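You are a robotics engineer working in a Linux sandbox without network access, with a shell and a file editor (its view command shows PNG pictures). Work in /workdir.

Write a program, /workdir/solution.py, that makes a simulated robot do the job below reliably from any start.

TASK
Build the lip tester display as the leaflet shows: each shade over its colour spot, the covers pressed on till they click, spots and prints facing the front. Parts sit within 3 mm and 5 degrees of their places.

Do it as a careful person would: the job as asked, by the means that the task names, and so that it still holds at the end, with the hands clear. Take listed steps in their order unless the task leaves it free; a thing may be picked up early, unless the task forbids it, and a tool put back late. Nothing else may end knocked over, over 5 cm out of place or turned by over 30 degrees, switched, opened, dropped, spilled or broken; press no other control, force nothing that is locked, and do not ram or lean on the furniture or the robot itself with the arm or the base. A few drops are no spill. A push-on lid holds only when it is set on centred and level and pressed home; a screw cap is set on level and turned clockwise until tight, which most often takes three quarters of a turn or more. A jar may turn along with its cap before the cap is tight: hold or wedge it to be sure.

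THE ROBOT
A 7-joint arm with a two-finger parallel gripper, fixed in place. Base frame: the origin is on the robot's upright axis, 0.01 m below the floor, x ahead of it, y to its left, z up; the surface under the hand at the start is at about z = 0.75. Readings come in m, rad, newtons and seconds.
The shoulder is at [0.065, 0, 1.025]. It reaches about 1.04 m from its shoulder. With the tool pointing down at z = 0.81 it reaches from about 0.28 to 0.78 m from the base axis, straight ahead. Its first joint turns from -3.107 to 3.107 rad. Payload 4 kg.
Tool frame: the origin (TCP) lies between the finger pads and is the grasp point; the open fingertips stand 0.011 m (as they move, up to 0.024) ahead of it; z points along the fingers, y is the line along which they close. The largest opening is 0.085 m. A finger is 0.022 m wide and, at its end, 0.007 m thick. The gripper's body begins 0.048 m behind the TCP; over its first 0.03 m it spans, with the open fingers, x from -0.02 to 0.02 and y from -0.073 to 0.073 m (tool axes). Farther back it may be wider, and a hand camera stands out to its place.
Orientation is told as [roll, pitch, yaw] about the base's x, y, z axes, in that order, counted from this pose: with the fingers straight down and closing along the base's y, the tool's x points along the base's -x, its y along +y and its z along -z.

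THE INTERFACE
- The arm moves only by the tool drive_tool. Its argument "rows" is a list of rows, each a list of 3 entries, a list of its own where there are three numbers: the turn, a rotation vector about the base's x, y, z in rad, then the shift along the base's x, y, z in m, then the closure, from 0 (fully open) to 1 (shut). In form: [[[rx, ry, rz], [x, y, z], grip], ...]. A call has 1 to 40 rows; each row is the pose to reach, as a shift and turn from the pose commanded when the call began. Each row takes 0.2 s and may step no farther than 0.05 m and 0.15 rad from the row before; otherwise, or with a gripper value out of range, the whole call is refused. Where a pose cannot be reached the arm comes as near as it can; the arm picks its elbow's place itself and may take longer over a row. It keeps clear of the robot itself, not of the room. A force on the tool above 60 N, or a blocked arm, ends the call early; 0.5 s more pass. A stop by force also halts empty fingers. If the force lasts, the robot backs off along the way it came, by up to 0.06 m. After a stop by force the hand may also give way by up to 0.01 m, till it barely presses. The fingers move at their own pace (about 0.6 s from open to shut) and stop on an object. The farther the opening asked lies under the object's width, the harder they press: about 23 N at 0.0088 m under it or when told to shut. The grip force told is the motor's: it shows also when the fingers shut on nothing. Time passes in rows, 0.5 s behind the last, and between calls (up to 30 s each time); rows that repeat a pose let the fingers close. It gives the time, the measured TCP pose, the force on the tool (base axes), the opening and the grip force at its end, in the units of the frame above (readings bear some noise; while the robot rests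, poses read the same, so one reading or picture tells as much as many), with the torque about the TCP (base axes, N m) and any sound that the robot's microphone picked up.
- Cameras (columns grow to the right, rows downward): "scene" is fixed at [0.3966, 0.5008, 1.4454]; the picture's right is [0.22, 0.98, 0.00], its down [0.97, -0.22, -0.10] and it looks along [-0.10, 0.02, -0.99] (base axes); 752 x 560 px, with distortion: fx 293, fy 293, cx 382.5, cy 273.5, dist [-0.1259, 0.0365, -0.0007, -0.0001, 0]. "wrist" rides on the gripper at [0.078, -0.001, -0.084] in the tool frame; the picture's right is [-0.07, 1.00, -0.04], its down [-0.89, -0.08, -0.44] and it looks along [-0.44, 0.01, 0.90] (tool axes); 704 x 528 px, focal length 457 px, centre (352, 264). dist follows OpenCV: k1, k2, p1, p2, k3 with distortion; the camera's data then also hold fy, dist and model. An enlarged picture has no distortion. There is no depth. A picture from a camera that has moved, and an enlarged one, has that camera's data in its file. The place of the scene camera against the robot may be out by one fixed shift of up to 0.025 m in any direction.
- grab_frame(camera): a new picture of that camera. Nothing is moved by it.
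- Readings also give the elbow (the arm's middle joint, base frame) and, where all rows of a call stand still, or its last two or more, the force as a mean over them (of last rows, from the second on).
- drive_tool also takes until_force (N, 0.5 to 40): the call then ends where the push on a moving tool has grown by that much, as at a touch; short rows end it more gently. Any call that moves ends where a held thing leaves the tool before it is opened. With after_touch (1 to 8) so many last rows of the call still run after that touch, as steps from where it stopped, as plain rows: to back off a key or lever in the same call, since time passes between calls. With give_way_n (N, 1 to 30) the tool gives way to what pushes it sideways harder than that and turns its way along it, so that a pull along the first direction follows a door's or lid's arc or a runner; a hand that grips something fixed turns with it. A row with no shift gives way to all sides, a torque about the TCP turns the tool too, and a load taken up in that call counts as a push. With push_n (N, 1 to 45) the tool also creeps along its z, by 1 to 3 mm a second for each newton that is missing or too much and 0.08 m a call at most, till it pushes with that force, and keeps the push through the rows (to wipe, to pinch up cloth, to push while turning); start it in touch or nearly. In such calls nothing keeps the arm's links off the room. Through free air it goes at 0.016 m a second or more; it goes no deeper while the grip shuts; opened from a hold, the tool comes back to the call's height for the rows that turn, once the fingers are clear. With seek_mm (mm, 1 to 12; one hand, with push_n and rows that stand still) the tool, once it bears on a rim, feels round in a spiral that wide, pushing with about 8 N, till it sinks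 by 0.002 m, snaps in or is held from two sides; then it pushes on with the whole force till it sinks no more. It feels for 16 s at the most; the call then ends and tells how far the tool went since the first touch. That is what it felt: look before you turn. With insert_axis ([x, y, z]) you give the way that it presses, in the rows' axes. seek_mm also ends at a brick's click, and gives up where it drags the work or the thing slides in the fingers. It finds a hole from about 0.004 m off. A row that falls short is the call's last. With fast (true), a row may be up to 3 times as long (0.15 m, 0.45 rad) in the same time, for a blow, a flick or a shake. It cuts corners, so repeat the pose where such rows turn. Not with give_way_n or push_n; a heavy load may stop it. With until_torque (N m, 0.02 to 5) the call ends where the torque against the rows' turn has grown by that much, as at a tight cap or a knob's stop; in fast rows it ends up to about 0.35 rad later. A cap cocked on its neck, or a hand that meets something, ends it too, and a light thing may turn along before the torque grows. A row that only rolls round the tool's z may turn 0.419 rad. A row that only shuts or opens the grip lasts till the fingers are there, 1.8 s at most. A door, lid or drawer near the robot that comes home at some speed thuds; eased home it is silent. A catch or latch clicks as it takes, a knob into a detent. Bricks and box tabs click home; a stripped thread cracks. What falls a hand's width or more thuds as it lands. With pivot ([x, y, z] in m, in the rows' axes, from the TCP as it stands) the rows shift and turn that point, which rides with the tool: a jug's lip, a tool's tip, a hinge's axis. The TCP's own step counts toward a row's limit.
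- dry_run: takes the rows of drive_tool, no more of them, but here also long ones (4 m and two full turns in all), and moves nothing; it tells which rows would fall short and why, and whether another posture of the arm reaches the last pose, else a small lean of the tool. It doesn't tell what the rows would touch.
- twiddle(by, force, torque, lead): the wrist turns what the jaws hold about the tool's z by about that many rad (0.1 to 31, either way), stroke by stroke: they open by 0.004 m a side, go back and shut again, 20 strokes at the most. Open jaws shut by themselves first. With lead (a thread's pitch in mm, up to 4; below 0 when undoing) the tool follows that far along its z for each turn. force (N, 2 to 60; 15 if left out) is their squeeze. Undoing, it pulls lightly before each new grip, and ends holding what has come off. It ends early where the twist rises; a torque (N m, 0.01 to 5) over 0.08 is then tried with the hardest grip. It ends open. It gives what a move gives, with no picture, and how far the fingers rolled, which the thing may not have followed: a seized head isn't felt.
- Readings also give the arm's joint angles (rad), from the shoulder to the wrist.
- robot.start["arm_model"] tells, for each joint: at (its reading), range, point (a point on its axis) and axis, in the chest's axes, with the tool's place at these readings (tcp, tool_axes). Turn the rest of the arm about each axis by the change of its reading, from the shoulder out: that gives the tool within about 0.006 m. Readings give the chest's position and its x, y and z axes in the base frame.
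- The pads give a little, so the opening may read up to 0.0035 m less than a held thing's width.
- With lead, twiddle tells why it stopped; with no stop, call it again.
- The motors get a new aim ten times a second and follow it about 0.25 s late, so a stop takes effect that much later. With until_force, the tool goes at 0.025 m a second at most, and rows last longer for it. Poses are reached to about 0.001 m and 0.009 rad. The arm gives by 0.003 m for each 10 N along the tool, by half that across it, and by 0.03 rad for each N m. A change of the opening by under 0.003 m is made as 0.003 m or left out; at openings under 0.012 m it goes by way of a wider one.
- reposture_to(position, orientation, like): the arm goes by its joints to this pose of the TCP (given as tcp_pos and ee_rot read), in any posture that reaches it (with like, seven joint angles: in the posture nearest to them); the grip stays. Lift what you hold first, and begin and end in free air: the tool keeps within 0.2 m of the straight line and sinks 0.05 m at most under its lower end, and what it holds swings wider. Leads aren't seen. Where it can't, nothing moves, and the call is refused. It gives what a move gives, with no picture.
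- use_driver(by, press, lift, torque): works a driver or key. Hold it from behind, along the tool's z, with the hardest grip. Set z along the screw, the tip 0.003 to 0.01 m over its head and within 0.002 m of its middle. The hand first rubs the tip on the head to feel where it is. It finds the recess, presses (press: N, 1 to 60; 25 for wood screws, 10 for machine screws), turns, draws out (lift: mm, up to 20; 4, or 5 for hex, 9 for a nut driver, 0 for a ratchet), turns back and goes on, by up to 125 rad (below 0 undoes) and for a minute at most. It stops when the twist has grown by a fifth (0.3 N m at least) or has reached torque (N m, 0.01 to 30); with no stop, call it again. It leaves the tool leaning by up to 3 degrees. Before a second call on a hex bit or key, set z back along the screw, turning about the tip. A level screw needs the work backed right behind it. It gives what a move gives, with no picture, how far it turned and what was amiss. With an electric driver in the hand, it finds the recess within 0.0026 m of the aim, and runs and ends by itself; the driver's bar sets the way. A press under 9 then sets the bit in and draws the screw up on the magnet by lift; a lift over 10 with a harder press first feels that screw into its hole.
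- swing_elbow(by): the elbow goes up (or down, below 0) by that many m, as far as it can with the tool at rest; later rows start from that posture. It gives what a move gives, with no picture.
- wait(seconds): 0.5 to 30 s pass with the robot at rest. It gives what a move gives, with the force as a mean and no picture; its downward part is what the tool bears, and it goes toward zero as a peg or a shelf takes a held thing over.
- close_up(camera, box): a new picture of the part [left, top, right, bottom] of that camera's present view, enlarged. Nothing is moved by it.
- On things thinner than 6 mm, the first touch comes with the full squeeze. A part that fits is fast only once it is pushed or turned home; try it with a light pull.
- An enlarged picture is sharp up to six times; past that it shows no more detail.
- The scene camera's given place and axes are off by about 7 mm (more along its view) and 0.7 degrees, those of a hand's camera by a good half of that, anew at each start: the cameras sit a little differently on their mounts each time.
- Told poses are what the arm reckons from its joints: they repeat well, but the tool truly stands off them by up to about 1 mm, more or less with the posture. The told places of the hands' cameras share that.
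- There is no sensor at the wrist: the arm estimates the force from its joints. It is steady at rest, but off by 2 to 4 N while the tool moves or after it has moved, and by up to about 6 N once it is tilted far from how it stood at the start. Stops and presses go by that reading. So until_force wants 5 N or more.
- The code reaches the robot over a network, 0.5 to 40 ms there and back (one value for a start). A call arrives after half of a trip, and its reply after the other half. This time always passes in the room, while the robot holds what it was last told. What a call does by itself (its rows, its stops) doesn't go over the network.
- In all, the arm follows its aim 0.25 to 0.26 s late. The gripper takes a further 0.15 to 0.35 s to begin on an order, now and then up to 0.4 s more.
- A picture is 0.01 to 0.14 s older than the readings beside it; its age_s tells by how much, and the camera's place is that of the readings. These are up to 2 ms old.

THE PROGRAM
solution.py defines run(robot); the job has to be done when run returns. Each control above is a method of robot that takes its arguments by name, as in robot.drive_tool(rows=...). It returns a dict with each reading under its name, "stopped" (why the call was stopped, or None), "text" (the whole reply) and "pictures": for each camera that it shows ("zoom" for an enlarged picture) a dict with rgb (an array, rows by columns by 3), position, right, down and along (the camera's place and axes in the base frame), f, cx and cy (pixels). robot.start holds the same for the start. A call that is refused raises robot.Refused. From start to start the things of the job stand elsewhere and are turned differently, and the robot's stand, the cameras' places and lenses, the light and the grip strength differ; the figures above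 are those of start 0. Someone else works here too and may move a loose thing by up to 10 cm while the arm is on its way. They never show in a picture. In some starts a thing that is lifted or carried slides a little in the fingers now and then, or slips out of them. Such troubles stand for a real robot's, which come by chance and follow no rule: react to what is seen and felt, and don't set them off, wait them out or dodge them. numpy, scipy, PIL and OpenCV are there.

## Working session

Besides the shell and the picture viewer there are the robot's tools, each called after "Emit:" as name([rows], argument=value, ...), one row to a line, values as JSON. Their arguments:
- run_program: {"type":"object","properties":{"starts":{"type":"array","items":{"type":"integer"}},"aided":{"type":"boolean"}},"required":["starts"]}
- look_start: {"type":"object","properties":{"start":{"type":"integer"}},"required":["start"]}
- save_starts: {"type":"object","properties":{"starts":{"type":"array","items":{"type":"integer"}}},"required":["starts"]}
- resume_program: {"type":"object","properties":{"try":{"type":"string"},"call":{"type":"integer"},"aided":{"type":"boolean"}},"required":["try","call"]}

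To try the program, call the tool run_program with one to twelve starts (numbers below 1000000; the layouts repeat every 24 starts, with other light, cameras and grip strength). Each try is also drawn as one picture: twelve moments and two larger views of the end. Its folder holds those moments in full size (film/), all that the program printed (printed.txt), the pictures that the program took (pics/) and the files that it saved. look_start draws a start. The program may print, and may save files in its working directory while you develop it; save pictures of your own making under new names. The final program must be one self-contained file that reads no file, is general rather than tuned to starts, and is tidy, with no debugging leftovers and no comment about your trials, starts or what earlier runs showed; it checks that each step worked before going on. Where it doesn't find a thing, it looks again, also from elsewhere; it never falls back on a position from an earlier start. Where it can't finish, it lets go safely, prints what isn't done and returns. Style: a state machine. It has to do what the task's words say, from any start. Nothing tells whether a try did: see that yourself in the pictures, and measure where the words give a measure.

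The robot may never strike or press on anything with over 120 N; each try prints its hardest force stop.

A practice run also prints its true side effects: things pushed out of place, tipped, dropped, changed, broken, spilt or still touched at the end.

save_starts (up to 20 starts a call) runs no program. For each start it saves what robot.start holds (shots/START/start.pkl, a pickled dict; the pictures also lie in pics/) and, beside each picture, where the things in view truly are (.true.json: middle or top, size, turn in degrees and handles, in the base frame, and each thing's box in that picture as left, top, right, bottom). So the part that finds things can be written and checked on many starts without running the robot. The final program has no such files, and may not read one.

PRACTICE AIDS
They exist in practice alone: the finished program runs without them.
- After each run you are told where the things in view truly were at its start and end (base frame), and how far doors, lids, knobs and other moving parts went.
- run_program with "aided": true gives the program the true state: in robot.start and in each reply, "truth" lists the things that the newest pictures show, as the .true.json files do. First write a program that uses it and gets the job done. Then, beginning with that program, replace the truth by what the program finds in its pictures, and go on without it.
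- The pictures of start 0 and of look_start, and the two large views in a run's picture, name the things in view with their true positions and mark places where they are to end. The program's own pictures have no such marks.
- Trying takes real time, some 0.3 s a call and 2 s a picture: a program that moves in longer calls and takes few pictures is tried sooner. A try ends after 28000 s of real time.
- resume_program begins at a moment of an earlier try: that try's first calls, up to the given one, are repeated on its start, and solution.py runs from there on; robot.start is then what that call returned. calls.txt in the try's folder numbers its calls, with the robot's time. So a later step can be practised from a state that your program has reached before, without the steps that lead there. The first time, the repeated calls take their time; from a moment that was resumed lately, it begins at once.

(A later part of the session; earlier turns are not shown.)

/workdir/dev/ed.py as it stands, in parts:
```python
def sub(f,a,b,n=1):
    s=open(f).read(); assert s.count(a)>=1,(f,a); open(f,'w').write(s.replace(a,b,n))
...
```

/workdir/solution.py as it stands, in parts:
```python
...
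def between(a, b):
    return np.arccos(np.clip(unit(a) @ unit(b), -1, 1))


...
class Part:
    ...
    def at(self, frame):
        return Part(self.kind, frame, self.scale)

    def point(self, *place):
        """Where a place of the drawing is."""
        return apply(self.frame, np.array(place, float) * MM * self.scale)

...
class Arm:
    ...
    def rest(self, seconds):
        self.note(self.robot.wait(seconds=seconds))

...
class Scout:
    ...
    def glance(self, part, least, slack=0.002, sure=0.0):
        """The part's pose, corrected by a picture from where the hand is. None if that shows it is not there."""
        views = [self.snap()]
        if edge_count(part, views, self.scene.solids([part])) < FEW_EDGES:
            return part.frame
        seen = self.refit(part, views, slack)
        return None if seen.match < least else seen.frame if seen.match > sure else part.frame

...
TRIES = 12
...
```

```bash
cd /workdir && cat src/80_job.py
```

```text
# ---------------------------------------------------------------- the job

TRIES = 12
LEEWAY = 0.041
SAG = 0.009


class Seat:
    """A place of the display: what belongs there, on which other seat's part, where, and how deep it goes in."""

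    def __init__(self, kind, below, foot, depth=0, spot=None):
        self.kind, self.below, self.foot, self.depth, self.spot = kind, below, foot, depth, spot
        self.part = None

    @property
    def filled(self):
        """The part that is there, or one as it will be."""
        return self.part or Part(self.kind, self.place.frame, self.below.filled.scale)

    @property
    def place(self):
        holder = self.below.filled
        return Place(holder, holder.seat(*self.foot), self.depth * MM * holder.scale)

    def holds(self, part):
        """Whether a part is at this seat."""
        distance, angle = apart(part.frame, self.place.frame)
        return distance < 0.004 and (between(part.axis, Z) if part.kind.tubes else angle) < 0.07

    def barred_by(self, part):
        return any(solid.distance(self.filled.skin()).min() < 0 for solid in part.solids())


def leaflet(base):
    """The seats, step by step."""
    ground = Seat(BASE, None, None)
    ground.part = base
    left, right, cup, strip, header = (Seat(kind, ground, foot) for kind, foot in BASE_SLOTS)
    low, high = Seat(LIPSTICK_BAR, ground, (0, -15, 44), 12), Seat(GLOSS_BAR, ground, (0, 31.5, 84), 12)
    lipsticks, glosses = ([Seat(kind, bar, (x, 0, 5), spot=spot) for spot, x in enumerate(POCKETS)]
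                          for kind, bar in ((LIPSTICK, low), (GLOSS, high)))
    covers = [Seat(COVER, lipstick, (0, 0, 28), 22) for lipstick in lipsticks]
    return [[left, right], [low], [high], lipsticks, glosses, covers, [cup], [strip], [header]]


class Job:
    """The state machine. Each state is a method that returns the next one."""

    def __init__(self, robot):
        self.arm = Arm(robot)
        self.scout = Scout(self.arm)
        self.scene = self.seat = self.part = self.place = self.origin = self.transfer = self.stroke = self.hover = None
        self.steps, self.tries, self.homes = [], Counter(), {}
        self.parking, self.jostled, self.misses, self.shortfall = False, False, 0, 0.0

    @property
    def seats(self):
        return list(itertools.chain(*self.steps))

    def run(self):
        state = self.survey
        while state:
            try:
                state = state()
            except (Trouble, self.arm.robot.Refused) as trouble:
                state = self.after(trouble, state)
        missing = Counter(seat.kind.name for seat in self.seats if not seat.part)
        if self.steps and not missing:
            print('The display is built.')
        else:
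            print('Not done:', ', '.join(f'{count} x {name}' for name, count in missing.items()) or 'the whole display')

    def after(self, trouble, state):
        """The state that follows a trouble."""
        print(f'{state.__name__}: {trouble}')
        self.tries[self.seat] += 5 if isinstance(trouble, Bump) else 1
        self.misses += isinstance(trouble, Bump)
        if state == self.finish:
            return None
        if self.tries[self.seat] > (TRIES if self.steps else 2):
            return self.finish
        return self.recover if self.steps else self.survey

    # ---- finding out what to do

    def survey(self):
        """Finds everything on the table."""
        scout = self.scout
        self.arm.unwind()
        scout.scene = None
        scout.views = overview = scout.survey(6 * self.tries[None])
        outlook = scout.sweep(0.58, 0.6, 0.5, np.arange(85, -15, -19))
        scout.find_base()
        scout.find_leaflets(outlook)
        scout.find_large()
        scene = self.scene = scout.scene
        tray = scene.all(TRAY)[0]
        scout.views += scout.look_over(tray.centre, 0.15, (0.0, 0.5, 0.5))
        for kind in (GLOSS, CUP, LIPSTICK, COVER):
            area = (tray.centre - 0.25, tray.centre + 0.25) if kind in (GLOSS, COVER) else WORK_AREA
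            scout.find(kind, scout.views, *area)
        scout.study_new()
        scout.find_cartons(scout.views)
        scout.views, scout.at_first = overview, [copy(part) for part in scene.parts]
        self.steps = leaflet(scene.base)
        return self.choose

    def choose(self):
        """Picks the next seat of the leaflet and sees to it that its parts are found and known."""
        scene, self.part = self.scene, None
        if self.jostled:
            return self.resight
        for seat in self.seats:
            seat.part = seat.part if seat.part in scene.parts else None
        step = next((step for step in self.steps if not all(seat.part for seat in step)), [])
        seats = sorted((seat for seat in step if not seat.part),
                       key=lambda seat: -np.linalg.norm(seat.place.frame[:3, 3] - SHOULDER))
        self.seat = seats[0] if seats else None
        self.tries[self.seat] += 1
        if self.tries[self.seat] > TRIES:
            return self.finish
        if not seats:
            return self.tidy
        loose = [part for part in scene.all(self.seat.kind) if part not in [seat.part for seat in step]]
        if len(loose) < len(seats):
            return self.search
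        self.part = next((part for part in loose if not part.known and not part.roll), None)
        if self.part:
            return self.examine
        return self.plan(step, seats, loose)

    def plan(self, step, seats, loose):
        """Plans the next move toward filling one of the seats with one of the loose parts, and gives its state."""
        scene, kind = self.scene, self.seat.kind
        if kind is STRIP and self.plan_rack_pull():
            return self.slide
        if kind is LIPSTICK and len(seats) == len(step) and self.plan_base_pull(np.inf):
            return self.slide
        pairs = self.matches(seats, loose)
        for seat, part in pairs:
            if seat.holds(part):
                self.seat, self.part, part.holder = seat, part, seat.below.part
                return self.press if part.kind is COVER else self.check
        pairs = [(seat, part) for seat, part in pairs if not any(seat.barred_by(p) for p in loose if p is not part)]
        if self.plan_direct(seats, pairs) or self.plan_regrip(pairs) or self.plan_swap(step, loose[0]):
            self.part = self.transfer.part
            return self.approach
        if kind in (CUP, STRIP, HEADER) and self.plan_base_pull(5):
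            return self.slide
        low = [part for part in loose if not part.upright or part.kind in BARS]
        self.stroke = first_of(plan_drag(part, scene.obstacles([part])) for part in low)
        if self.stroke:
            return self.drag
        print(f'choose: no grip brings a {kind.name} to its place')
        return self.search

    def examine(self):
        """Looks again at the parts whose shade or front is in doubt."""
        for part in [part for part in self.scene.all(self.seat.kind) if not part.known]:
            self.part = part
            if not self.scout.inspect(part):
                raise Trouble(f'the {part.kind.name} is not where it was')
            self.scout.study(part)
        return self.choose

    def matches(self, seats, loose):
        """The pairs of a seat and a part that may go there: a shade goes over its spot."""
        if self.seat.spot is None:
            return list(itertools.product(seats, loose))
        bar = self.seat.below.part
        if bar.colour is None:
            self.scout.study(bar)
        if bar.colour is None:
            raise Trouble('the spots cannot be seen')
        order, clearness = pair_shades([bar.colour[seat.spot] for seat in seats], [part.colour for part in loose])
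        if clearness < 0.35 and self.tries[self.seat] < 4:
            for part in loose:
                part.known = False
            raise Trouble('the shades are hard to tell')
        return [(seat, loose[index]) for seat, index in zip(seats, order)]

    def transfer_of(self, part, start, goal):
        plan = plan_transfer(part.at(start), goal, self.scene.obstacles([part]), self.scene.floor)
        return plan and plan._replace(part=part)

    def plan_direct(self, seats, pairs):
        for seat in seats:
            plans = [self.transfer_of(part, part.frame, seat.place.frame) for other, part in pairs if other is seat]
            if any(plans):
                self.seat, self.place, self.parking = seat, seat.place, False
                self.transfer = min(filter(None, plans), key=lambda plan: plan.cost)
                return True
        return False

    def plan_regrip(self, pairs):
        """Plans to put a part down, once or twice, so that it can then be taken with a grip that suits its seat."""
        for seat, part in pairs:
            stops = self.scene.stops(part) + self.scene.stands(part)
            firsts = {stop: self.transfer_of(part, part.frame, stop.frame) for stop in stops}
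            lasts = {stop: any(firsts.values()) and self.transfer_of(part, stop.frame, seat.place.frame)
                     for stop in stops}
            costs = {(a, b): firsts[a].cost + lasts[b].cost + HOPELESS * (a is not b)
                     for a, b in itertools.product(stops, stops) if firsts[a] and lasts[b]}
            for a, b in sorted(costs, key=costs.get):
                if a is b or self.transfer_of(part, a.frame, b.frame):
                    self.transfer, self.place, self.parking = firsts[a], a, True
                    return True
        return False

    def plan_swap(self, step, part):
        """Plans to move a seated panel on to the free seat, if the loose one can then get to the seat it leaves."""
        scene = self.scene
        pairs = [(self.seat, seat.part) for seat in step if seat.part and part.kind is PANEL
                 and plan_transfer(part, seat.place.frame, scene.obstacles([part, seat.part]), scene.floor)]
        return self.plan_direct([self.seat], pairs)

    # ---- making room

    def strayed(self, holder, motion=np.eye(4)):
        """Whether a holder, after this motion, is too far from where it belongs."""
        distance, angle = apart(motion @ holder.frame, self.homes.get(holder, holder.frame))
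        return distance > LEEWAY or angle > 0.4

    def plan_nearer(self, holder, handles, demands, steps, penalty):
        """Plans a slide of a holder toward the arm, if that makes the demands easier to meet."""
        def drawback(motion):
            return reach_drawback(demands, motion) + (penalty if self.strayed(holder, motion) else 0)

        sides = [np.sign(handle.frame[:2, 1] @ (handle.centre - SHOULDER)[:2]) for handle in handles]
        self.stroke = first_of(plan_slide(holder, handle, side, drawback, steps, self.scene)
                               for handle, side in zip(handles, sides))
        return self.stroke

    def plan_rack_pull(self):
        """Plans a slide that brings the cards in the rack well within reach."""
        scene, rack = self.scene, self.scene.rack
        demands = [pick_demand(part, seat.place.frame, scene.obstacles(scene.group(rack)))
                   for seat in self.seats for part in scene.group(rack) if part.kind is seat.kind]
        handles = [part for part in scene.group(rack) if part.kind is STRIP and part.upright]
        return self.plan_nearer(rack, handles, demands, 28, 2.5)

    def plan_base_pull(self, penalty):
        """Plans a slide of the base, if one of its last seats would be out of reach."""
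        scene, last = self.scene, [seat for seat in self.seats if seat.kind in (CUP, STRIP, HEADER) and not seat.part]
        built = [scene.base] + [seat.filled for seat in self.seats if seat not in last]
        demands = [seat_demand(seat.filled, [solid for part in built for solid in part.solids()]) for seat in last]
        return (reach_drawback(demands, pose(0.012 * level(heading(scene.base.centre)))) >= HOPELESS
                and self.plan_nearer(scene.base, [scene.base, *scene.all(LIPSTICK_BAR)], demands, 4, penalty))

    def slide(self):
        """Slides a holder a short way with the sides of the open fingers, and looks where it got to."""
        arm, holder, frames = self.arm, self.stroke.holder, self.stroke.frames[:9]
        arm.opening = SLIDE_GAP
        self.scout.travel(shifted(frames[0], Z * HOVER))
        if self.scout.glance(holder, 0.4, 0.003) is not None:
            self.homes.setdefault(holder, holder.frame)
            self.hover, give = arm.frame, unit((frames[-1] - frames[0])[:3, 3]) * 0.006
            arm.line_to(frames[0], 0.005, until_force=8)
            if apart(arm.frame, frames[0])[0] < 0.005:
                arm.line_to(shifted(frames[-1], give), 0.004, until_force=25)
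                arm.shift(-give, 0.004)
                reached = min(frames, key=lambda frame: apart(frame, arm.frame))
                self.scene.move(holder, reached @ inverse(frames[0]) @ holder.frame)
            self.rise()
        self.scout.follow(holder, self.scout.look_over(holder.centre, 0.14, (0.3, 0.5)))
        return self.choose

    def drag(self):
        """Draws a part away from its neighbours with the fingertips on its top."""
        arm, (self.part, top, shift, travel) = self.arm, self.stroke
        arm.opening = 0
        self.scout.travel(shifted(top, Z * 0.035))
        if self.scout.glance(self.part, 0.4) is not None:
            self.hover = arm.frame
            arm.line_to(shifted(top, -Z * 0.006), 0.002, until_force=6)
            if apart(arm.frame, top)[0] < 0.004:
                pressed = shifted(arm.frame, -Z * 0.0025)
                arm.drive([shifted(pressed, shift * max(share, 0)) for share in np.linspace(-0.2, 1, 17)])
                self.scene.move(self.part, shifted(self.part.frame, travel))
            self.rise()
        return self.review

    def tidy(self):
        """Pushes the rack back if it was pulled far, and looks the finished display over."""
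        scene, rack = self.scene, self.scene.rack
        if self.strayed(rack):
            def drawback(motion):
                return np.linalg.norm(np.divide(apart(motion @ rack.frame, self.homes[rack]), (0.01, 0.1)))

            side = np.sign(rack.frame[:3, 1] @ (rack.frame - self.homes[rack])[:3, 3])
            self.stroke = plan_slide(rack, rack, side, drawback, 28, scene)
            if self.stroke:
                return self.slide
            print('tidy: the rack cannot be pushed back')
        self.resight()
        return self.finish if all(seat.part in scene.parts for seat in self.seats) else self.choose

    # ---- bringing a part to its place

    def approach(self):
        """Hovers over the part and makes sure of its place."""
        _, part, grip, pick, _ = self.transfer
        self.arm.opening = opening_at(pick, grip.width, self.scene.obstacles([part]))
        self.scout.travel(shifted(pick, Z * HOVER))
        seen = self.scout.glance(part, 0.5)
        if seen is None:
            raise Trouble(f'the {part.kind.name} is not where it was')
        if part.kind is STRIP:
            seen = self.scout.mid_slot(seen)
        self.transfer = self.transfer._replace(pick=seen @ inverse(part.frame) @ pick)
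        part.frame = seen
        return self.pick

    def pick(self):
        _, part, grip, pick, _ = self.transfer
        arm, opening, self.hover = self.arm, self.arm.opening, shifted(pick, Z * HOVER)
        arm.line_to(self.hover, 0.005)
        arm.line_to(pick, 0.005, until_force=8)
        if apart(arm.frame, pick)[0] > 0.003:
            raise Trouble(f'the fingers met something on their way to the {part.kind.name}')
        if self.tries[self.seat] < 4 and self.scout.glance(part, 0.45 if part.kind in CARDS else 0.65) is None:
            raise Trouble(f'the {part.kind.name} is not between the fingers')
        arm.open_to(0)
        if not -0.004 < arm.gap - grip.width < 0.0025 or arm.gap < 0.001:
            arm.open_to(opening)
            raise Trouble(f'the fingers did not close on the {part.kind.name}')
        self.origin, self.misses = self.scene.lift(part), 0
        for seat in self.seats:
            seat.part = None if seat.part is part else seat.part
        self.scout.held, self.scout.held_gap, part.frame = part, arm.gap, arm.frame @ inverse(grip.frame)
        if not part.upright:
            self.scout.moving(arm.shift, way_out(part, grip, self.scene.obstacles([part])) + Z * 0.004, 0.003)
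        self.rise()
        wary = self.origin.holder and self.tries[self.seat] < 8
        return self.put_back if wary and self.scout.glance(self.origin.holder, 0.35, 0.004) is None else self.carry

    def put_back(self):
        """Sets a part down again that has wedged and brought its holder up with it."""
        print(f'pick: the {self.origin.holder.kind.name} has moved with the {self.part.kind.name}')
        self.place, self.parking, self.hover = self.origin, True, self.arm.frame
        self.scout.moving(self.arm.line_to, self.transfer.pick, 0.003, until_force=20)
        return self.release

    def carry(self):
        """Takes the part over its place."""
        part, grip = self.transfer.part, self.transfer.grip
        cost, release = plan_release(part, grip, self.place.frame, self.scene.obstacles([part]), least=-0.0005)
        if not np.isfinite(cost):
            self.misses += 1
            raise Trouble(f'the {part.kind.name} cannot be set down as it is held')
        self.transfer = self.transfer._replace(release=inverse(self.place.frame) @ release)
        self.scout.travel(shifted(release @ grip.frame, Z * HOVER))
        return self.align

    def align(self):
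        """Looks at the place once more, and at a tube that was turned up, which a slide would have put askew."""
        part, holder, target = self.part, self.place.holder, self.place.frame @ self.transfer.release
        turned_up = part.kind.tubes and self.origin.frame[2, 2] < 0.9
        wary = not self.misses and self.tries[self.seat] < 4
        seen = holder and self.scout.glance(holder, 0.42, 0.003, sure=0.64)
        if seen is not None:
            target = seen @ inverse(holder.frame) @ target
        elif holder and wary:
            self.misses += 1
            raise Trouble(f'the {holder.kind.name} is not seen where it was')
        if turned_up and wary and firmness(part, self.scout.snap()) < 0.4:
            self.misses += 1
            raise Trouble(f'the {part.kind.name} has slid in the fingers')
        self.transfer = self.transfer._replace(release=target)
        return self.insert

    def insert(self):
        """Lowers the part till it bears. If that is early, it is on the rim or has sagged: it feels for the opening."""
        part, target, arm, move = self.transfer.part, self.transfer.release, self.arm, self.scout.moving
        home = target @ inverse(part.frame) @ arm.frame
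        leaning, self.hover = between(target[:3, 2], self.place.frame[:3, 2]) > 0.05, shifted(home, Z * HOVER)
        depth = 0.005 if leaning else self.place.depth
        arm.sounds.clear()
        move(arm.line_to, shifted(self.hover, -Z * 0.005), 0.005)
        if move(arm.line_to, shifted(home, Z * (depth + 0.004)), 0.005, until_force=8):
            move(arm.line_to, shifted(home, -Z * (0 if leaning else 0.009)), 0.002, until_force=10 if depth else 6)
        if depth and (arm.frame - home)[2, 3] > 0.003:
            move(arm.shift, Z * ((home - arm.frame)[2, 3] - (0 if leaning else 0.009)), 0.002, until_force=14)
        if depth and max(depth - 0.004, 0.003) < (arm.frame - home)[2, 3] < depth + SAG:
            self.jostled = True
            move(arm.seek)
        self.shortfall = (arm.frame - home)[2, 3]
        if self.shortfall > (HOVER if self.parking and self.misses else max(depth - 0.004, SAG)):
            raise Trouble(f'the {part.kind.name} does not go into its place')
        return self.release

    def release(self):
        """Lets go. The tall header first comes to rest between the barely open fingers."""
        part, arm, width = self.part, self.arm, self.transfer.grip.width
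        self.scout.held, part.frame, part.holder = None, self.place.frame, self.place.holder
        if part.kind is HEADER:
            arm.open_to(width + 0.0037)
            arm.rest(6)
            arm.shift(Z * 0.035, 0.002)
        else:
            arm.open_to(min(width + 0.009, opening_at(arm.frame, width, self.scene.obstacles([part]))))
        self.rise()
        return self.review if self.parking else {COVER: self.press, HEADER: self.straighten}.get(part.kind, self.check)

    def straighten(self):
        """If the header has come to lean in its slot, it is pinched upright and let go once more."""
        arm, home = self.arm, self.transfer.release @ self.transfer.grip.frame
        arm.rest(3)
        seen = self.scout.glance(self.part, 0.6)
        self.tries[self.part] += 1
        if seen is None or between(seen[:3, 2], Z) < 0.021 or self.tries[self.part] > 8:
            return self.check
        arm.opening, self.hover = 0.032, arm.frame
        arm.line_to(shifted(home, Z * HOVER), 0.005)
        arm.line_to(shifted(home, Z * 0.003), 0.005, until_force=8)
        arm.open_to(0)
        return self.release

    def press(self):
        """Presses a cover home with the shut fingertips, unless it has clicked already."""
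        cover, arm = self.part, self.arm
        if 'snap' in arm.sounds:
            return self.check
        top = plan_press(cover, self.scene.obstacles([cover, cover.holder]))
        if top is None:
            raise Trouble('the fingertips cannot get onto the cover')
        arm.opening = 0
        self.scout.travel(shifted(top, Z * 0.035))
        if self.scout.glance(cover, 0.45) is None and not self.scout.inspect(cover):
            raise Trouble('the cover is not on its lipstick')
        self.scout.travel(shifted(top, Z * 0.02))
        self.hover, rest = shifted(top, Z * 0.04), arm.force[2]
        arm.line_to(shifted(top, -Z * 0.006), 0.003, until_force=8)
        pushed = 0.0
        while ('snap' not in arm.sounds and arm.force[2] - rest < 45 and pushed < 0.04
               and (arm.frame - top)[2, 3] > -0.004):
            arm.shift(-Z * 0.004, 0.0021)
            pushed += 0.004
        home = 'snap' in arm.sounds or abs((arm.frame - top)[2, 3] + 0.001) < 0.0015 and self.tries[self.seat] > 2
        arm.shift(Z * pushed, 0.008)
        self.rise()
        if not home:
            raise Trouble('the cover did not click')
        return self.check

    def check(self):
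        """Looks whether the part sits in its place, from more sides if there is any doubt."""
        part, scout = self.part, self.scout
        plain = self.shortfall < 0.003 and scout.refit(part, [scout.snap()]).match > 0.7
        if not plain and not (scout.inspect(part) and self.seat.holds(part)):
            part.frame = self.seat.place.frame
            raise Trouble(f'the {part.kind.name} does not sit in its place')
        if part.kind in BARS and part.colour is None:
            scout.study(part)
        self.seat.part = part if self.seat.holds(part) else None
        self.arm.sounds.clear()
        return self.choose

    def rise(self):
        """Goes straight back up from among the things."""
        hover, self.hover = self.hover, None
        if hover is not None:
            self.scout.moving(self.arm.shift, Z * (hover - self.arm.frame)[2, 3], 0.009)

    # ---- after a trouble

    def recover(self):
        """Gets the hand clear. What it holds is tried again, and then put down for a new grip."""
        scout = self.scout
        self.rise()
        if not scout.held:
            return self.review
        self.misses, self.jostled = self.misses + 1, True
        if self.misses > 1:
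            places = [self.origin] + self.scene.stops(scout.held)
            self.place, self.parking = places[(self.misses // 2 - 1) % len(places)], True
        return self.carry

    def review(self):
        """Looks again round the part that was last handled."""
        scout, scene, part = self.scout, self.scene, self.part
        self.arm.opening = OPEN
        if part:
            views = scout.look_over(part.centre, 0.17, (0.0, 0.5, 0.5))
            scout.review(views)
            if part in scene.parts and not (scout.inspect(part) and (part.holder or part.match > 0.7)):
                scene.miss(part)
            for kind in STOCK:
                scout.find(kind, views, part.centre - 0.3, part.centre + 0.3)
            scout.study_new()
        return self.choose

    def resight(self):
        """Looks from above and from the front whether the display has moved or lost a part."""
        scout, base = self.scout, self.scene.base
        self.arm.opening, self.jostled = OPEN, False
        front = np.array([base.point(x, y, z) for x in range(-90, 91, 30) for y, z in ((-66, 40), (-36, 53), (9, 93))])
        scout.review(scout.look_over(base.centre, 0.16, (0.2, 0.5))
                     + scout.look_round(front, (0.85,), facing=-base.frame[:3, 1]))
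        return self.choose

    def search(self):
        """Looks over the whole table for what is missing."""
        self.arm.opening, tries = OPEN, self.tries[self.seat]
        self.tries[self.seat] += 2
        views = self.scout.survey(3 * (1 + tries % 4))
        self.scout.review(views)
        for seat in self.seats:
            if seat.kind is self.seat.kind and not any(seat.barred_by(part) for part in self.scene.all(seat.kind)):
                part = seat.filled
                part.holder = seat.below.part
                self.scout.confirm(part, 0.65)
        for kind in STOCK:
            self.scout.find(kind, views, *WORK_AREA, sure=max(0.72 - 0.015 * tries, 0.64))
        self.scout.find_cartons(views)
        self.scout.study_new()
        return self.choose

    def finish(self):
        """Sets down what is still held where it was taken, and lifts the hand clear."""
        self.rise()
        if self.scout.held:
            pick, width = self.transfer.pick, self.transfer.grip.width
            with suppress(Trouble):
                self.scout.travel(shifted(pick, Z * HOVER))
            self.hover = self.arm.frame
            self.arm.shift(Z * (self.scene.floor - self.arm.frame[2, 3]), 0.004, until_force=6)
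            self.arm.open_to(width + 0.009)
            self.scout.held = None
            self.rise()
        self.scout.travel(frames_of(np.array([[0.7, 0.45, 0.4, 0, 0, 0]]))[0])


def run(robot):
    Job(robot).run()
```

```bash
cd /workdir && cat dev/t45.py && cat dev/meas.py && cat dev/ends.txt | tail -5 && cat dev/ed.py && grep -n "HEADER" src/20_kit.py
```

```text
from raw import *
np.set_printoptions(precision=1)
ends={int(l.split()[0]):np.array(l.split()[1:5],float) for l in open('ends.txt')}
for n in map(int,sys.argv[1:]):
    run=f'05*_start{n}'; b=ends[n]
    base,view,P=raw(run,b[:3]*MM,b[3],dict(zip(range(300,314),[1.044,1.02,1.008,1.017,.943,.94,.983,.934,.973,1.009,.96,1.065,1.049,1.077]))[n])
    for r in (.012,.004,.002): fit(base,[view(c) for c in P if 36<c<60],resting(base,.01,.01),reach=r,sizing=.03,mounting=1)
    calls=[l.split() for l in open(glob.glob('/workdir/runs/'+run)[0]+'/calls.txt') if l.split()[0].isdigit()]
    T={int(c[0]):float(c[1]) for c in calls}; waits=[int(c[0]) for c in calls if c[-1]=='wait']
    seats=list(itertools.chain(*leaflet(base))); H=seats[-1].filled; others=base.solids()+[s for x in seats[:-1] for s in x.filled.solids()]
    print(n,'base %.2f %.3f'%(base.match,base.scale),'waits',waits)
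    for c in P:
        if c>waits[0]:
            v=view(c)
            if c-1 in waits or c-2 in waits: v.blockers=[]
            if edge_count(H,[v],others)<30: continue
            f=fit_standing(H,[v],others,.002)
            if f.match>.6: print('  ',c,T[c],'m%.2f'%f.match,(f.centre-H.centre)@base.frame[:3,:3]*1e3,'lean %.3f'%(f.axis@base.frame[:3,1]),'top %.1f'%((f.point(0,0,200)-H.point(0,0,200))@base.frame[:3,1]*1e3))
"""measures pasted end truths (mm): base x y z yaw, then 2 panels, 2 bars, header, strip, 4 lipsticks, 4 glosses, cup"""
import sys
from sol import *
for l in sys.stdin:
    if not l.strip(): continue
    v=np.array(l.split(),float); name,b,P=int(v[0]),v[1:5],v[5:].reshape(-1,3)*MM
    def errs(k):
        base=Part(BASE,pose(b[:3]*MM-Z*.012*k,turn(Z*np.radians(b[3]))),k); s=leaflet(base)
        C=np.array([x.filled.centre for x in s[0]+s[1]+s[2]+s[8]+s[7]+s[3]+s[4]+s[6]])
        if np.linalg.norm(C[0]-P[0])>.05: C[[0,1]]=C[[1,0]]
        return np.linalg.norm(C-P,axis=1)*1e3
    k=min(np.arange(.9,1.1,.001),key=lambda k:(errs(k)**2).sum()); e=errs(k)
    print(name,'scale %.3f max %.1f mm'%(k,e.max()),e.round(1))
309 315 522 754 55 252 449 794 361 607 794 327 515 795 289 541 836 260 561 851 343 454 769 292 466 825 316 499 825 338 533 825 362 566 825 255 492 873 278 525 873 301 558 873 324 591 873 396 542 782
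310 486 337 744 -50 436 413 783 553 274 783 476 329 783 510 357 822 535 379 836 417 330 759 440 374 812 464 344 812 489 315 812 514 285 812 473 401 857 498 372 857 523 343 857 547 313 857 485 258 771
311 495 431 762 80 467 333 805 503 532 805 511 429 806 463 437 849 427 443 864 551 377 778 500 366 837 508 408 837 515 450 837 523 492 837 452 375 888 459 417 888 467 459 888 474 501 888 564 485 792
312 510 435 762 121 552 345 804 451 516 804 524 444 805 482 419 847 450 400 863 586 432 778 555 390 836 535 427 836 513 462 836 492 498 836 513 364 886 493 401 886 471 437 886 450 472 886 527 520 791
313 465 456 756 -151 381 397 799 559 498 799 458 471 800 482 427 844 498 395 860 470 534 772 515 503 832 477 481 832 440 460 832 402 440 832 538 459 883 501 437 883 464 417 883 425 395 883 378 476 786
def sub(f,a,b,n=1):
    s=open(f).read(); assert s.count(a)>=1,(f,a); open(f,'w').write(s.replace(a,b,n))
def cut(f,a,b,new):
    s=open(f).read(); i=s.index(a); j=s.index(b,i) if b else len(s); open(f,'w').write(s[:i]+new+s[j:])
H,K,V,C,P,A,S,J=['/workdir/src/'+n+'.py' for n in '10_head 20_kit 30_vision 40_scene 50_plan 60_arm 70_scout 80_job'.split()]
D='/workdir/dev/debug_tail.py'
66:HEADER = Kind('header card', card_edges(160, 5, 200, 8), [box(80, 2.5, (0, 200))])
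87:BARS, CARDS = (LIPSTICK_BAR, GLOSS_BAR), (HEADER, STRIP)
89:STOCK = {PANEL: 2, LIPSTICK_BAR: 1, GLOSS_BAR: 1, HEADER: 1, STRIP: 1, CUP: 1, GLOSS: 4, LIPSTICK: 4, COVER: 4}
91:              (HEADER, (0, 67, 8)))
92:RACK_SLOTS = ((STRIP, -56.5, 0.0), (PANEL, -19.4, np.pi / 2), (PANEL, 19.4, np.pi / 2), (HEADER, 56.5, 0.0))
```

```bash
cd /workdir && f=$(ls shots/*/pics/*.true.json | head -1); echo $f; head -c 1500 $f; echo; cat resume.py | head -30; cat build.py
```

```text
shots/0/pics/000_scene.true.json
{"time_s": 0.0, "things": [{"name": "display base", "centre": [0.51, 0.435, 0.762], "size": [0.241, 0.162, 0.025], "yaw": 121.0, "tilt": 0, "foot_top_z": [0.75, 0.775], "box": [305, 307, 437, 435]}, {"name": "stepped side panel", "centre": [0.404, 0.658, 0.801], "size": [0.008, 0.094, 0.092], "yaw": -145.0, "tilt": 0, "foot_top_z": [0.755, 0.847], "box": [443, 285, 476, 321]}, {"name": "stepped side panel", "centre": [0.37, 0.635, 0.801], "size": [0.008, 0.094, 0.092], "yaw": -145.0, "tilt": 0, "foot_top_z": [0.755, 0.847], "box": [429, 273, 462, 308]}, {"name": "lipstick bar", "centre": [0.259, 0.577, 0.759], "size": [0.227, 0.04, 0.019], "yaw": 128.0, "tilt": 0, "foot_top_z": [0.75, 0.769], "box": [370, 207, 446, 292]}, {"name": "gloss bar", "centre": [0.135, 0.545, 0.759], "size": [0.227, 0.04, 0.019], "yaw": 124.0, "tilt": 0, "foot_top_z": [0.75, 0.769], "box": [344, 164, 423, 241]}, {"name": "header card", "centre": [0.435, 0.681, 0.86], "size": [0.168, 0.005, 0.21], "yaw": 125.0, "tilt": 0, "foot_top_z": [0.755, 0.965], "box": [445, 277, 539, 358]}, {"name": "price strip", "centre": [0.338, 0.613, 0.775], "size": [0.126, 0.004, 0.04], "yaw": -55.0, "tilt": 0, "foot_top_z": [0.755, 0.795], "box": [412, 256, 453, 300]}, {"name": "matt lipstick", "centre": [0.822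, 0.253, 0.785], "size": [0.022, 0.022, 0.07], "yaw": 54.0, "tilt": 0, "foot_top_z": [0.75, 0.82], "box": [312, 512, 327, 542]}, {"name": "matt lipstick", "centre": [0.704, 0.302, 0.785], "size": [0.022, 0.022, 0.0
"""python3 resume.py RUN CALL [experiment.py] : builds a solution.py that restores the state saved at that call"""
import sys,subprocess,pickle,glob
subprocess.run(['python3','/workdir/build.py','debug'])
d=glob.glob('/workdir/runs/'+sys.argv[1])[0]; S=pickle.load(open(d+'/states.pkl','rb')); call=max(c for c in S if c<=int(sys.argv[2]))
print('resume',d.split('/')[-1],call)
open('/workdir/solution.py','a').write(f'''
def restored(robot):
    s = pickle.loads({pickle.dumps(S[call])!r})
    robot = _Robot(robot); _S['n'] = {call}; robot.start = robot.wait(seconds=0.5)
    j = Job(robot); kinds = {{k.name: k for k in globals().values() if isinstance(k, Kind)}}
    P = [Part(kinds[n], f, s['scale']) for n, f, c, h in s['parts']]
    for p, (n, f, c, h) in zip(P, s['parts']): p.colour = c; p.known = True; p.holder = None if h is None else P[h]
    sc = Scene(P[0]); sc.parts = P; sc.floor = s['floor']; sc.clutter = [Solid(*c) for c in s['clutter']]; sc.vacant = s['vacant']
    j.scene = j.scout.scene = sc; j.steps = leaflet(sc.base); j.homes = {{P[i]: f for i, f in s['homes'].items()}}
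    for seat, i in zip(j.seats, s['seats']): seat.part = None if i is None else P[i]
    j.scout.mount[:] = s['mount']; j.arm.opening = s['opening']
    return j
def experiment(j):
    def survey(): return j.choose
    j.survey = survey; j.run()
def run(robot):
    try: experiment(restored(robot))
    except Exception: LOG(traceback.format_exc()); print(traceback.format_exc()[-600:])
    _verdict(robot)
'''+(open(sys.argv[3]).read() if len(sys.argv)>3 else ''))
"""python3 build.py [debug|none] : joins src/*.py; 'debug' appends dev/debug_tail.py"""
import glob, sys
text = '\n\n'.join(open(f).read().rstrip('\n') + '\n' for f in sorted(glob.glob('/workdir/src/*.py')))
open('/workdir/dev/sol.py', 'w').write(text)
mode = sys.argv[1] if len(sys.argv) > 1 else 'final'
if mode != 'none':
    open('/workdir/solution.py', 'w').write(text + ('' if mode == 'final' else '\n\n' + open(f'/workdir/dev/{mode}_tail.py').read()))
```

```bash
cd /workdir && cat src/20_kit.py && cat dev/t46.py && grep -n "def glance" -A32 src/70_scout.py
```

```text
# ---------------------------------------------------------------- the kit
# Each part has its origin in the middle of its foot, z up and its front toward -y.
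# Edges are rows of a point and the edge's direction there.

def line(a, b, count):
    a, b = np.array(a, float), np.array(b, float)
    share = (np.arange(count)[:, None] + 1) / (count + 1)
    return np.hstack([(a + share * (b - a)) * MM, np.tile(unit(b - a), (count, 1))])


def outline(corners, step):
    pairs = zip(corners, corners[1:])
    return np.vstack([line(a, b, max(1, round(np.linalg.norm(np.subtract(a, b)) / step))) for a, b in pairs])


def rectangle(width, depth, z, step, x=0.0, y=0.0):
    signs = [(-1, -1), (1, -1), (1, 1), (-1, 1), (-1, -1)]
    return outline([(x + i * width / 2, y + j * depth / 2, z) for i, j in signs], step)


def circle(radius, z, count, x=0.0, y=0.0):
    angle = np.arange(count) * 2 * np.pi / count
    cos, sin = np.cos(angle), np.sin(angle)
    return np.c_[(x + radius * cos) * MM, (y + radius * sin) * MM, np.full(count, z * MM), -sin, cos, 0 * angle]


def card_edges(width, thickness, height, step):
    corners = [(-width / 2, height), (-width / 2, 0), (width / 2, 0), (width / 2, height)]
    faces = [outline([(x, y, z) for x, z in corners], height / 8) for y in (-thickness / 2, thickness / 2)]
    ends = [line((x, -thickness / 2, z), (x, thickness / 2, z), 2) for x, z in corners]
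    return [rectangle(width, thickness, height, step)] + faces + ends


class Kind:
    """The drawing of one kind of thing. Tubes are (radius, low, high) of round parts and give their silhouettes."""

    def __init__(self, name, edges, solids, tubes=()):
        self.name, self.edges, self.solids, self.tubes = name, np.vstack(edges), solids, tubes
        self.height = max(s.centre[2] + s.half[2] for s in solids)
        self.skin = np.vstack([s.surface(0.006 if s.radius < 0.07 else 0.01) for s in solids])


POCKETS = (-60, -20, 20, 60)
TRAY_POCKETS = (-63, -21, 21, 63)
PANEL_PROFILE = [(-45, 0), (-45, 36), (-33, 36), (-33, 46), (-17, 46), (-17, 36), (-2, 36), (-2, 76), (13.5, 76),
                 (13.5, 86), (29.5, 86), (29.5, 76), (45, 76), (45, 0), (-45, 0)]

BASE = Kind('display base',
            [rectangle(230, 154, 24, 6), rectangle(9.6, 92, 24, 12, 95, 10), rectangle(9.6, 92, 24, 12, -95, 10),
             rectangle(164, 7.5, 24, 16, 0, 67), rectangle(123.5, 6.7, 24, 16, -40, -61.5),
             circle(15.2, 24, 20, 62, -55)],
            [box(115, 77, (0, 24))])
PANEL = Kind('side panel',
             [outline([(x, y, z) for y, z in PANEL_PROFILE], 5) for x in (-4, 4)]
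             + [line((-4, y, z), (4, y, z), 3 if z else 6) for y, z in PANEL_PROFILE[1:]],
             [box(4, 45, (0, 36)), box(4, (-2, 45), (30, 76)), box(4, (-33, -17), (30, 47)),
              box(4, (13.5, 29.5), (70, 87))])
LIPSTICK_BAR, GLOSS_BAR = (
    Kind(name,
         [rectangle(216, 38, 18, 6), rectangle(216, 38, 0, 12)]
         + [rectangle(9.1 + chamfer, 17.2 + chamfer, z, 5, x) for x in (-95, 95) for chamfer, z in ((0, 18), (3, 0))]
         + [line((x, y, 0), (x, y, 18), 4) for x in (-108, 108) for y in (-19, 19)]
         + [circle(radius + chamfer, z, 12, x) for x in POCKETS for chamfer, z in ((0, 17.4), (1.7, 18))],
         [box(108, 19, (0, 18))])
    for name, radius in (('lipstick bar', 10.9), ('gloss bar', 9.4)))
HEADER = Kind('header card', card_edges(160, 5, 200, 8), [box(80, 2.5, (0, 200))])
STRIP = Kind('price strip', card_edges(120, 4, 38, 6), [box(60, 2, (0, 38))])
LIPSTICK = Kind('lipstick',
                [circle(10.2, 0.5, 24), circle(10.4, 28, 24), circle(7, 48, 16), circle(2, 67, 4)],
                [rod(10.5, 0, 28), rod(7, 27, 48), rod(5.7, 47, 60), rod(2.5, 59, 67)],
                [(10.5, 0, 28), (7, 28, 48), (5.7, 48, 58)])
GLOSS = Kind('lip gloss', [circle(9, 0.5, 24), circle(9, 52, 16), circle(9, 81.3, 24)], [rod(9, 0, 81.5)],
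             [(9, 0, 82)])
COVER = Kind('cover', [circle(10.4, 0, 32), circle(10.5, 42, 16), circle(10.5, 45.3, 24)], [rod(10.5, 0, 45.5)],
             [(10.4, 0, 45)])
CUP = Kind('wand cup', [circle(13.7, 0.5, 28), circle(13.9, 49.7, 24), circle(11, 50, 20)],
           [rod(14, 0, 50), rod(9, 49, 63)], [(14, 0, 50)])
RACK_TOP = rectangle(190, 150, 26, 6, 0, 1.5)
RACK = Kind('panel rack',
            [RACK_TOP, rectangle(121.6, 5.2, 25.4, 12, 0, -56.5), rectangle(161.6, 6.2, 25.4, 12, 0, 56.5)]
            + [rectangle(91.6, 9.3, 25.4, 8, 0, y) for y in (-19.4, 19.4)],
            [box(95, (-73.5, 76.5), (0, 26))])
FULL_RACK = Kind('full rack', [RACK_TOP, rectangle(120, 4, 43, 10, 0, -56.5), rectangle(160, 5, 205, 10, 0, 56.5)],
                 RACK.solids)
TRAY = Kind('tester tray', [rectangle(173, 172, 14, 8)] + [circle(11.4, 14, 12, x, 2.5) for x in TRAY_POCKETS],
            [box(86.5, 86, (0, 14))])
BARS, CARDS = (LIPSTICK_BAR, GLOSS_BAR), (HEADER, STRIP)
BLOCKS = (*BARS, STRIP)
STOCK = {PANEL: 2, LIPSTICK_BAR: 1, GLOSS_BAR: 1, HEADER: 1, STRIP: 1, CUP: 1, GLOSS: 4, LIPSTICK: 4, COVER: 4}
BASE_SLOTS = ((PANEL, (-95, 10, 8)), (PANEL, (95, 10, 8)), (CUP, (62, -55, 8)), (STRIP, (-40, -61.5, 8)),
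              (HEADER, (0, 67, 8)))
RACK_SLOTS = ((STRIP, -56.5, 0.0), (PANEL, -19.4, np.pi / 2), (PANEL, 19.4, np.pi / 2), (HEADER, 56.5, 0.0))


class Part:
    """A thing on the table and where it is believed to be."""

    def __init__(self, kind, frame, scale):
        self.kind, self.frame, self.scale = kind, frame, scale
        self.match = 0.0
        self.known = kind in (CUP, COVER)
        self.colour = None
        self.holder = None
        self.views = []

    def at(self, frame):
        return Part(self.kind, frame, self.scale)

    def point(self, *place):
        """Where a place of the drawing is."""
        return apply(self.frame, np.array(place, float) * MM * self.scale)

    def seat(self, x, y, z, yaw=0.0):
        """The pose of something that stands at a place of the drawing."""
        return pose(self.point(x, y, z), self.frame[:3, :3] @ turn(Z * yaw))

    @property
    def centre(self):
        return self.point(0, 0, self.kind.height / MM / 2)

    @property
    def axis(self):
        return self.frame[:3, 2]

    @property
    def upright(self):
        return self.axis[2] > 0.9

    @property
    def roll(self):
        """If a bar or the strip lies on a wrong face, the turn about its length from its z to what is up."""
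        x, y, z = self.frame[2, :3]
        rolls = self.kind in BLOCKS and abs(x) < 0.7
        return rolls * round(np.arctan2(-y, z) / QUARTER) * QUARTER

    def solids(self):
        return [Solid(self.frame @ pose(s.centre * self.scale), s.half * self.scale, s.round)
                for s in self.kind.solids]

    def skin(self):
        return apply(self.frame, self.kind.skin * self.scale)

    def edges(self, eye):
        """Edge points and directions in the part's own frame, with the silhouettes that this eye sees."""
        edges = [self.kind.edges]
        eye = apply(inverse(self.frame), eye) / self.scale
        for radius, low, high in self.kind.tubes:
            ratio = radius * MM / max(np.hypot(eye[0], eye[1]), 1e-9)
            if ratio < 0.3:
                for side in (-1, 1):
                    rim = level(heading(eye) + side * np.arccos(ratio)) * radius
                    edges.append(line(rim + Z * low, rim + Z * high, round((high - low) / 5)))
        edges = np.vstack(edges)
        return edges[:, :3], edges[:, 3:]


# ---------------------------------------------------------------- the hand

OPEN = 0.085


def tip_reach(gap):
    """How far the fingertips stand ahead of the TCP at this opening."""
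    return np.sqrt(0.057 ** 2 - (gap / 2 - 0.006) ** 2) - 0.0327


def link(a, b, width):
    """A bar of the finger's linkage between two joints (y, z)."""
    a, b = np.r_[0, a] * MM, np.r_[0, b] * MM
    along = unit(b - a)
    return box(width, 6.5, (-4, np.linalg.norm(b - a) / MM + 4)).moved(pose(a, np.c_[X, np.cross(along, X), along]))


def finger_solids(gap):
    g, t = gap / 2 / MM, tip_reach(gap) / MM
    root, inner, outer = np.array([(13.2, -77.5), (g + 7.5, t - 44.5), (g + 25.5, t - 51)])
    knuckle = [np.interp(g, (0, 13.5, 42.5), places) for places in ((55.5, 59.5, 64), (-63.7, -70, -87.6))]
    finger = [box(11, (g, g + 7.5), (t - 37.5, t)), box(7.5, (g + 7, g + 13.3), (t - 40, t - 7)),
              link(inner, outer, 14), link(inner, (2 * inner + root) / 3, 14),
              link((3 * inner + 2 * root) / 5, root, 19.5), link(outer, knuckle, 14), link(knuckle, (35, -87), 7)]
    return [solid.moved(pose(axes=turn(Z * angle))) for solid in finger for angle in (0, np.pi)]


HAND_BODY = [box(15, 24, (-64, -49)), box(20, 43, (-100, -64)), box(30, 36, (-100, -78)), rod(41, -340, -96),
             box((60, 102), 22, (-135, -88)), box((38, 70), 10, (-142, -115)), box((38, 86), 47, (-180, -145)),
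             box((-56, -28), 20, (-130, -86))]
from raw import *
np.set_printoptions(precision=1)
ends={int(l.split()[0]):np.array(l.split()[1:5],float) for l in open('ends.txt')}
K=dict(zip(range(300,314),[1.044,1.02,1.008,1.017,.943,.94,.983,.934,.973,1.009,.96,1.065,1.049,1.077]))
for n in map(int,sys.argv[1:]):
    run=f'05*_start{n}'; b=ends[n]
    base,view,P=raw(run,b[:3]*MM,b[3],K[n])
    V=[view(c) for c in sorted(P)[-3:]]
    seats=list(itertools.chain(*leaflet(base))); parts=[x.filled for x in seats]
    oth=lambda p:[s for q in parts+[base] if q is not p for s in q.solids()]
    b2=fit_standing(base,V,oth(base),.002); out=[]
    for p in parts:
        if p.kind in (PANEL,LIPSTICK_BAR,GLOSS_BAR,COVER):
            f=fit_standing(p,V,oth(p),.004); out.append(p.kind.name[0]+str(((f.centre-p.centre-b2.centre+base.centre)@base.frame[:3,:2])*1e3)+('' if f.match>.6 else '?'))
    print(n,'base',(b2.centre-base.centre)[:2]*1e3,*out,flush=True)
140:    def glance(self, part, least, slack=0.002, sure=0.0):
141-        """The part's pose, corrected by a picture from where the hand is. None if that shows it is not there."""
142-        views = [self.snap()]
143-        if edge_count(part, views, self.scene.solids([part])) < FEW_EDGES:
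144-            return part.frame
145-        seen = self.refit(part, views, slack)
146-        return None if seen.match < least else seen.frame if seen.match > sure else part.frame
147-
148-    def mid_slot(self, frame):
149-        """The pose of a strip in the rack, set upright in the middle of its slot: drawn out askew, it would wedge."""
150-        rack = self.scene.rack.at(self.glance(self.scene.rack, 0.0, 0.003, sure=0.7))
151-        local = inverse(rack.frame) @ frame
152-        middle = rack.seat(local[0, 3] / MM / rack.scale, RACK_SLOTS[0][1], 5, np.pi * (local[0, 0] < 0))
153-        return middle if np.less(apart(middle, frame), (0.004, 0.2)).all() else frame
154-
155-    def inspect(self, part):
156-        """Looks closely at a part and corrects its place. False if the pictures show that it is not there."""
157-        views = self.look_round(part.skin(), (0.55, 0.55) if part.upright else (0.5, 0.5, 0.3),
158-                                but=self.scene.group(part))
159-        fitted, solids = self.refit(part, views, 0.004), self.scene.solids([part])
160-        if fitted.match < 0.75 and part.upright and len(views) > 1:
161-            askew = fit_askew(part, views, solids)
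162-            fitted = askew if askew.match > max(0.7, fitted.match + 0.12) else fitted
163-        hidden = edge_count(fitted, views, solids) < FEW_EDGES
164-        part.match, part.views = 0.0 if hidden else fitted.match, [] if part.known else views
165-        if part.match > FOUND:
166-            self.scene.move(part, fitted.frame)
167-        return part.match > FOUND or hidden
168-
169-    def read_faces(self, part, reading):
170-        """Looks at a part's front and back in turn, the nearer one first. Gives its pose for each, and the reading."""
171-        sides, half = [part.at(part.frame), turned_over(part, Z)], part.kind.solids[0].half / MM
172-        for side in sorted(sides, key=lambda s: s.frame[:3, 1] @ (SHOULDER - s.centre)):
```

```bash
cd /workdir/dev && cp ../solution.py /workdir/dev/solution_v14of14.py && cat > /tmp/e.py <<'EOF'
from ed import *
sub(J, '''        arm, home = self.arm, self.transfer.release @ self.transfer.grip.frame
        arm.rest(3)
        seen = self.scout.glance(self.part, 0.6)
        self.tries[self.part] += 1
        if seen is None or between(seen[:3, 2], Z) < 0.021 or self.tries[self.part] > 8:
            return self.check
''', '''        header, arm, home = self.part, self.arm, self.transfer.release @ self.transfer.grip.frame
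        arm.rest(3)
        seen = self.scout.glance(header, 0.6)
        self.tries[header] += 1
        if seen is None or self.tries[header] > TRIES:
            return self.check
        overhang = abs((header.at(seen).point(0, 0, 200) - header.point(0, 0, 200)) @ seen[:3, 1])
        if between(seen[:3, 2], Z) < 0.021 and overhang < 0.002 + 0.0005 * self.tries[header]:
            return self.check
''')
EOF
PYTHONPATH=$PYTHONPATH:. python3 /tmp/e.py && python3 ../build.py && cd .. && awk 'length>120' solution.py | wc -l && python3 -m py_compile solution.py && md5sum solution.py && diff dev/solution_v14of14.py solution.py
```

```text
0
75a4eb0f3929b56fe0dc77a1dfd2b4d2  solution.py
2289c2289
<         arm, home = self.arm, self.transfer.release @ self.transfer.grip.frame
---
>         header, arm, home = self.part, self.arm, self.transfer.release @ self.transfer.grip.frame
2291,2293c2291,2296
<         seen = self.scout.glance(self.part, 0.6)
<         self.tries[self.part] += 1
<         if seen is None or between(seen[:3, 2], Z) < 0.021 or self.tries[self.part] > 8:
---
>         seen = self.scout.glance(header, 0.6)
>         self.tries[header] += 1
>         if seen is None or self.tries[header] > TRIES:
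>             return self.check
>         overhang = abs((header.at(seen).point(0, 0, 200) - header.point(0, 0, 200)) @ seen[:3, 1])
>         if between(seen[:3, 2], Z) < 0.021 and overhang < 0.002 + 0.0005 * self.tries[header]:
```

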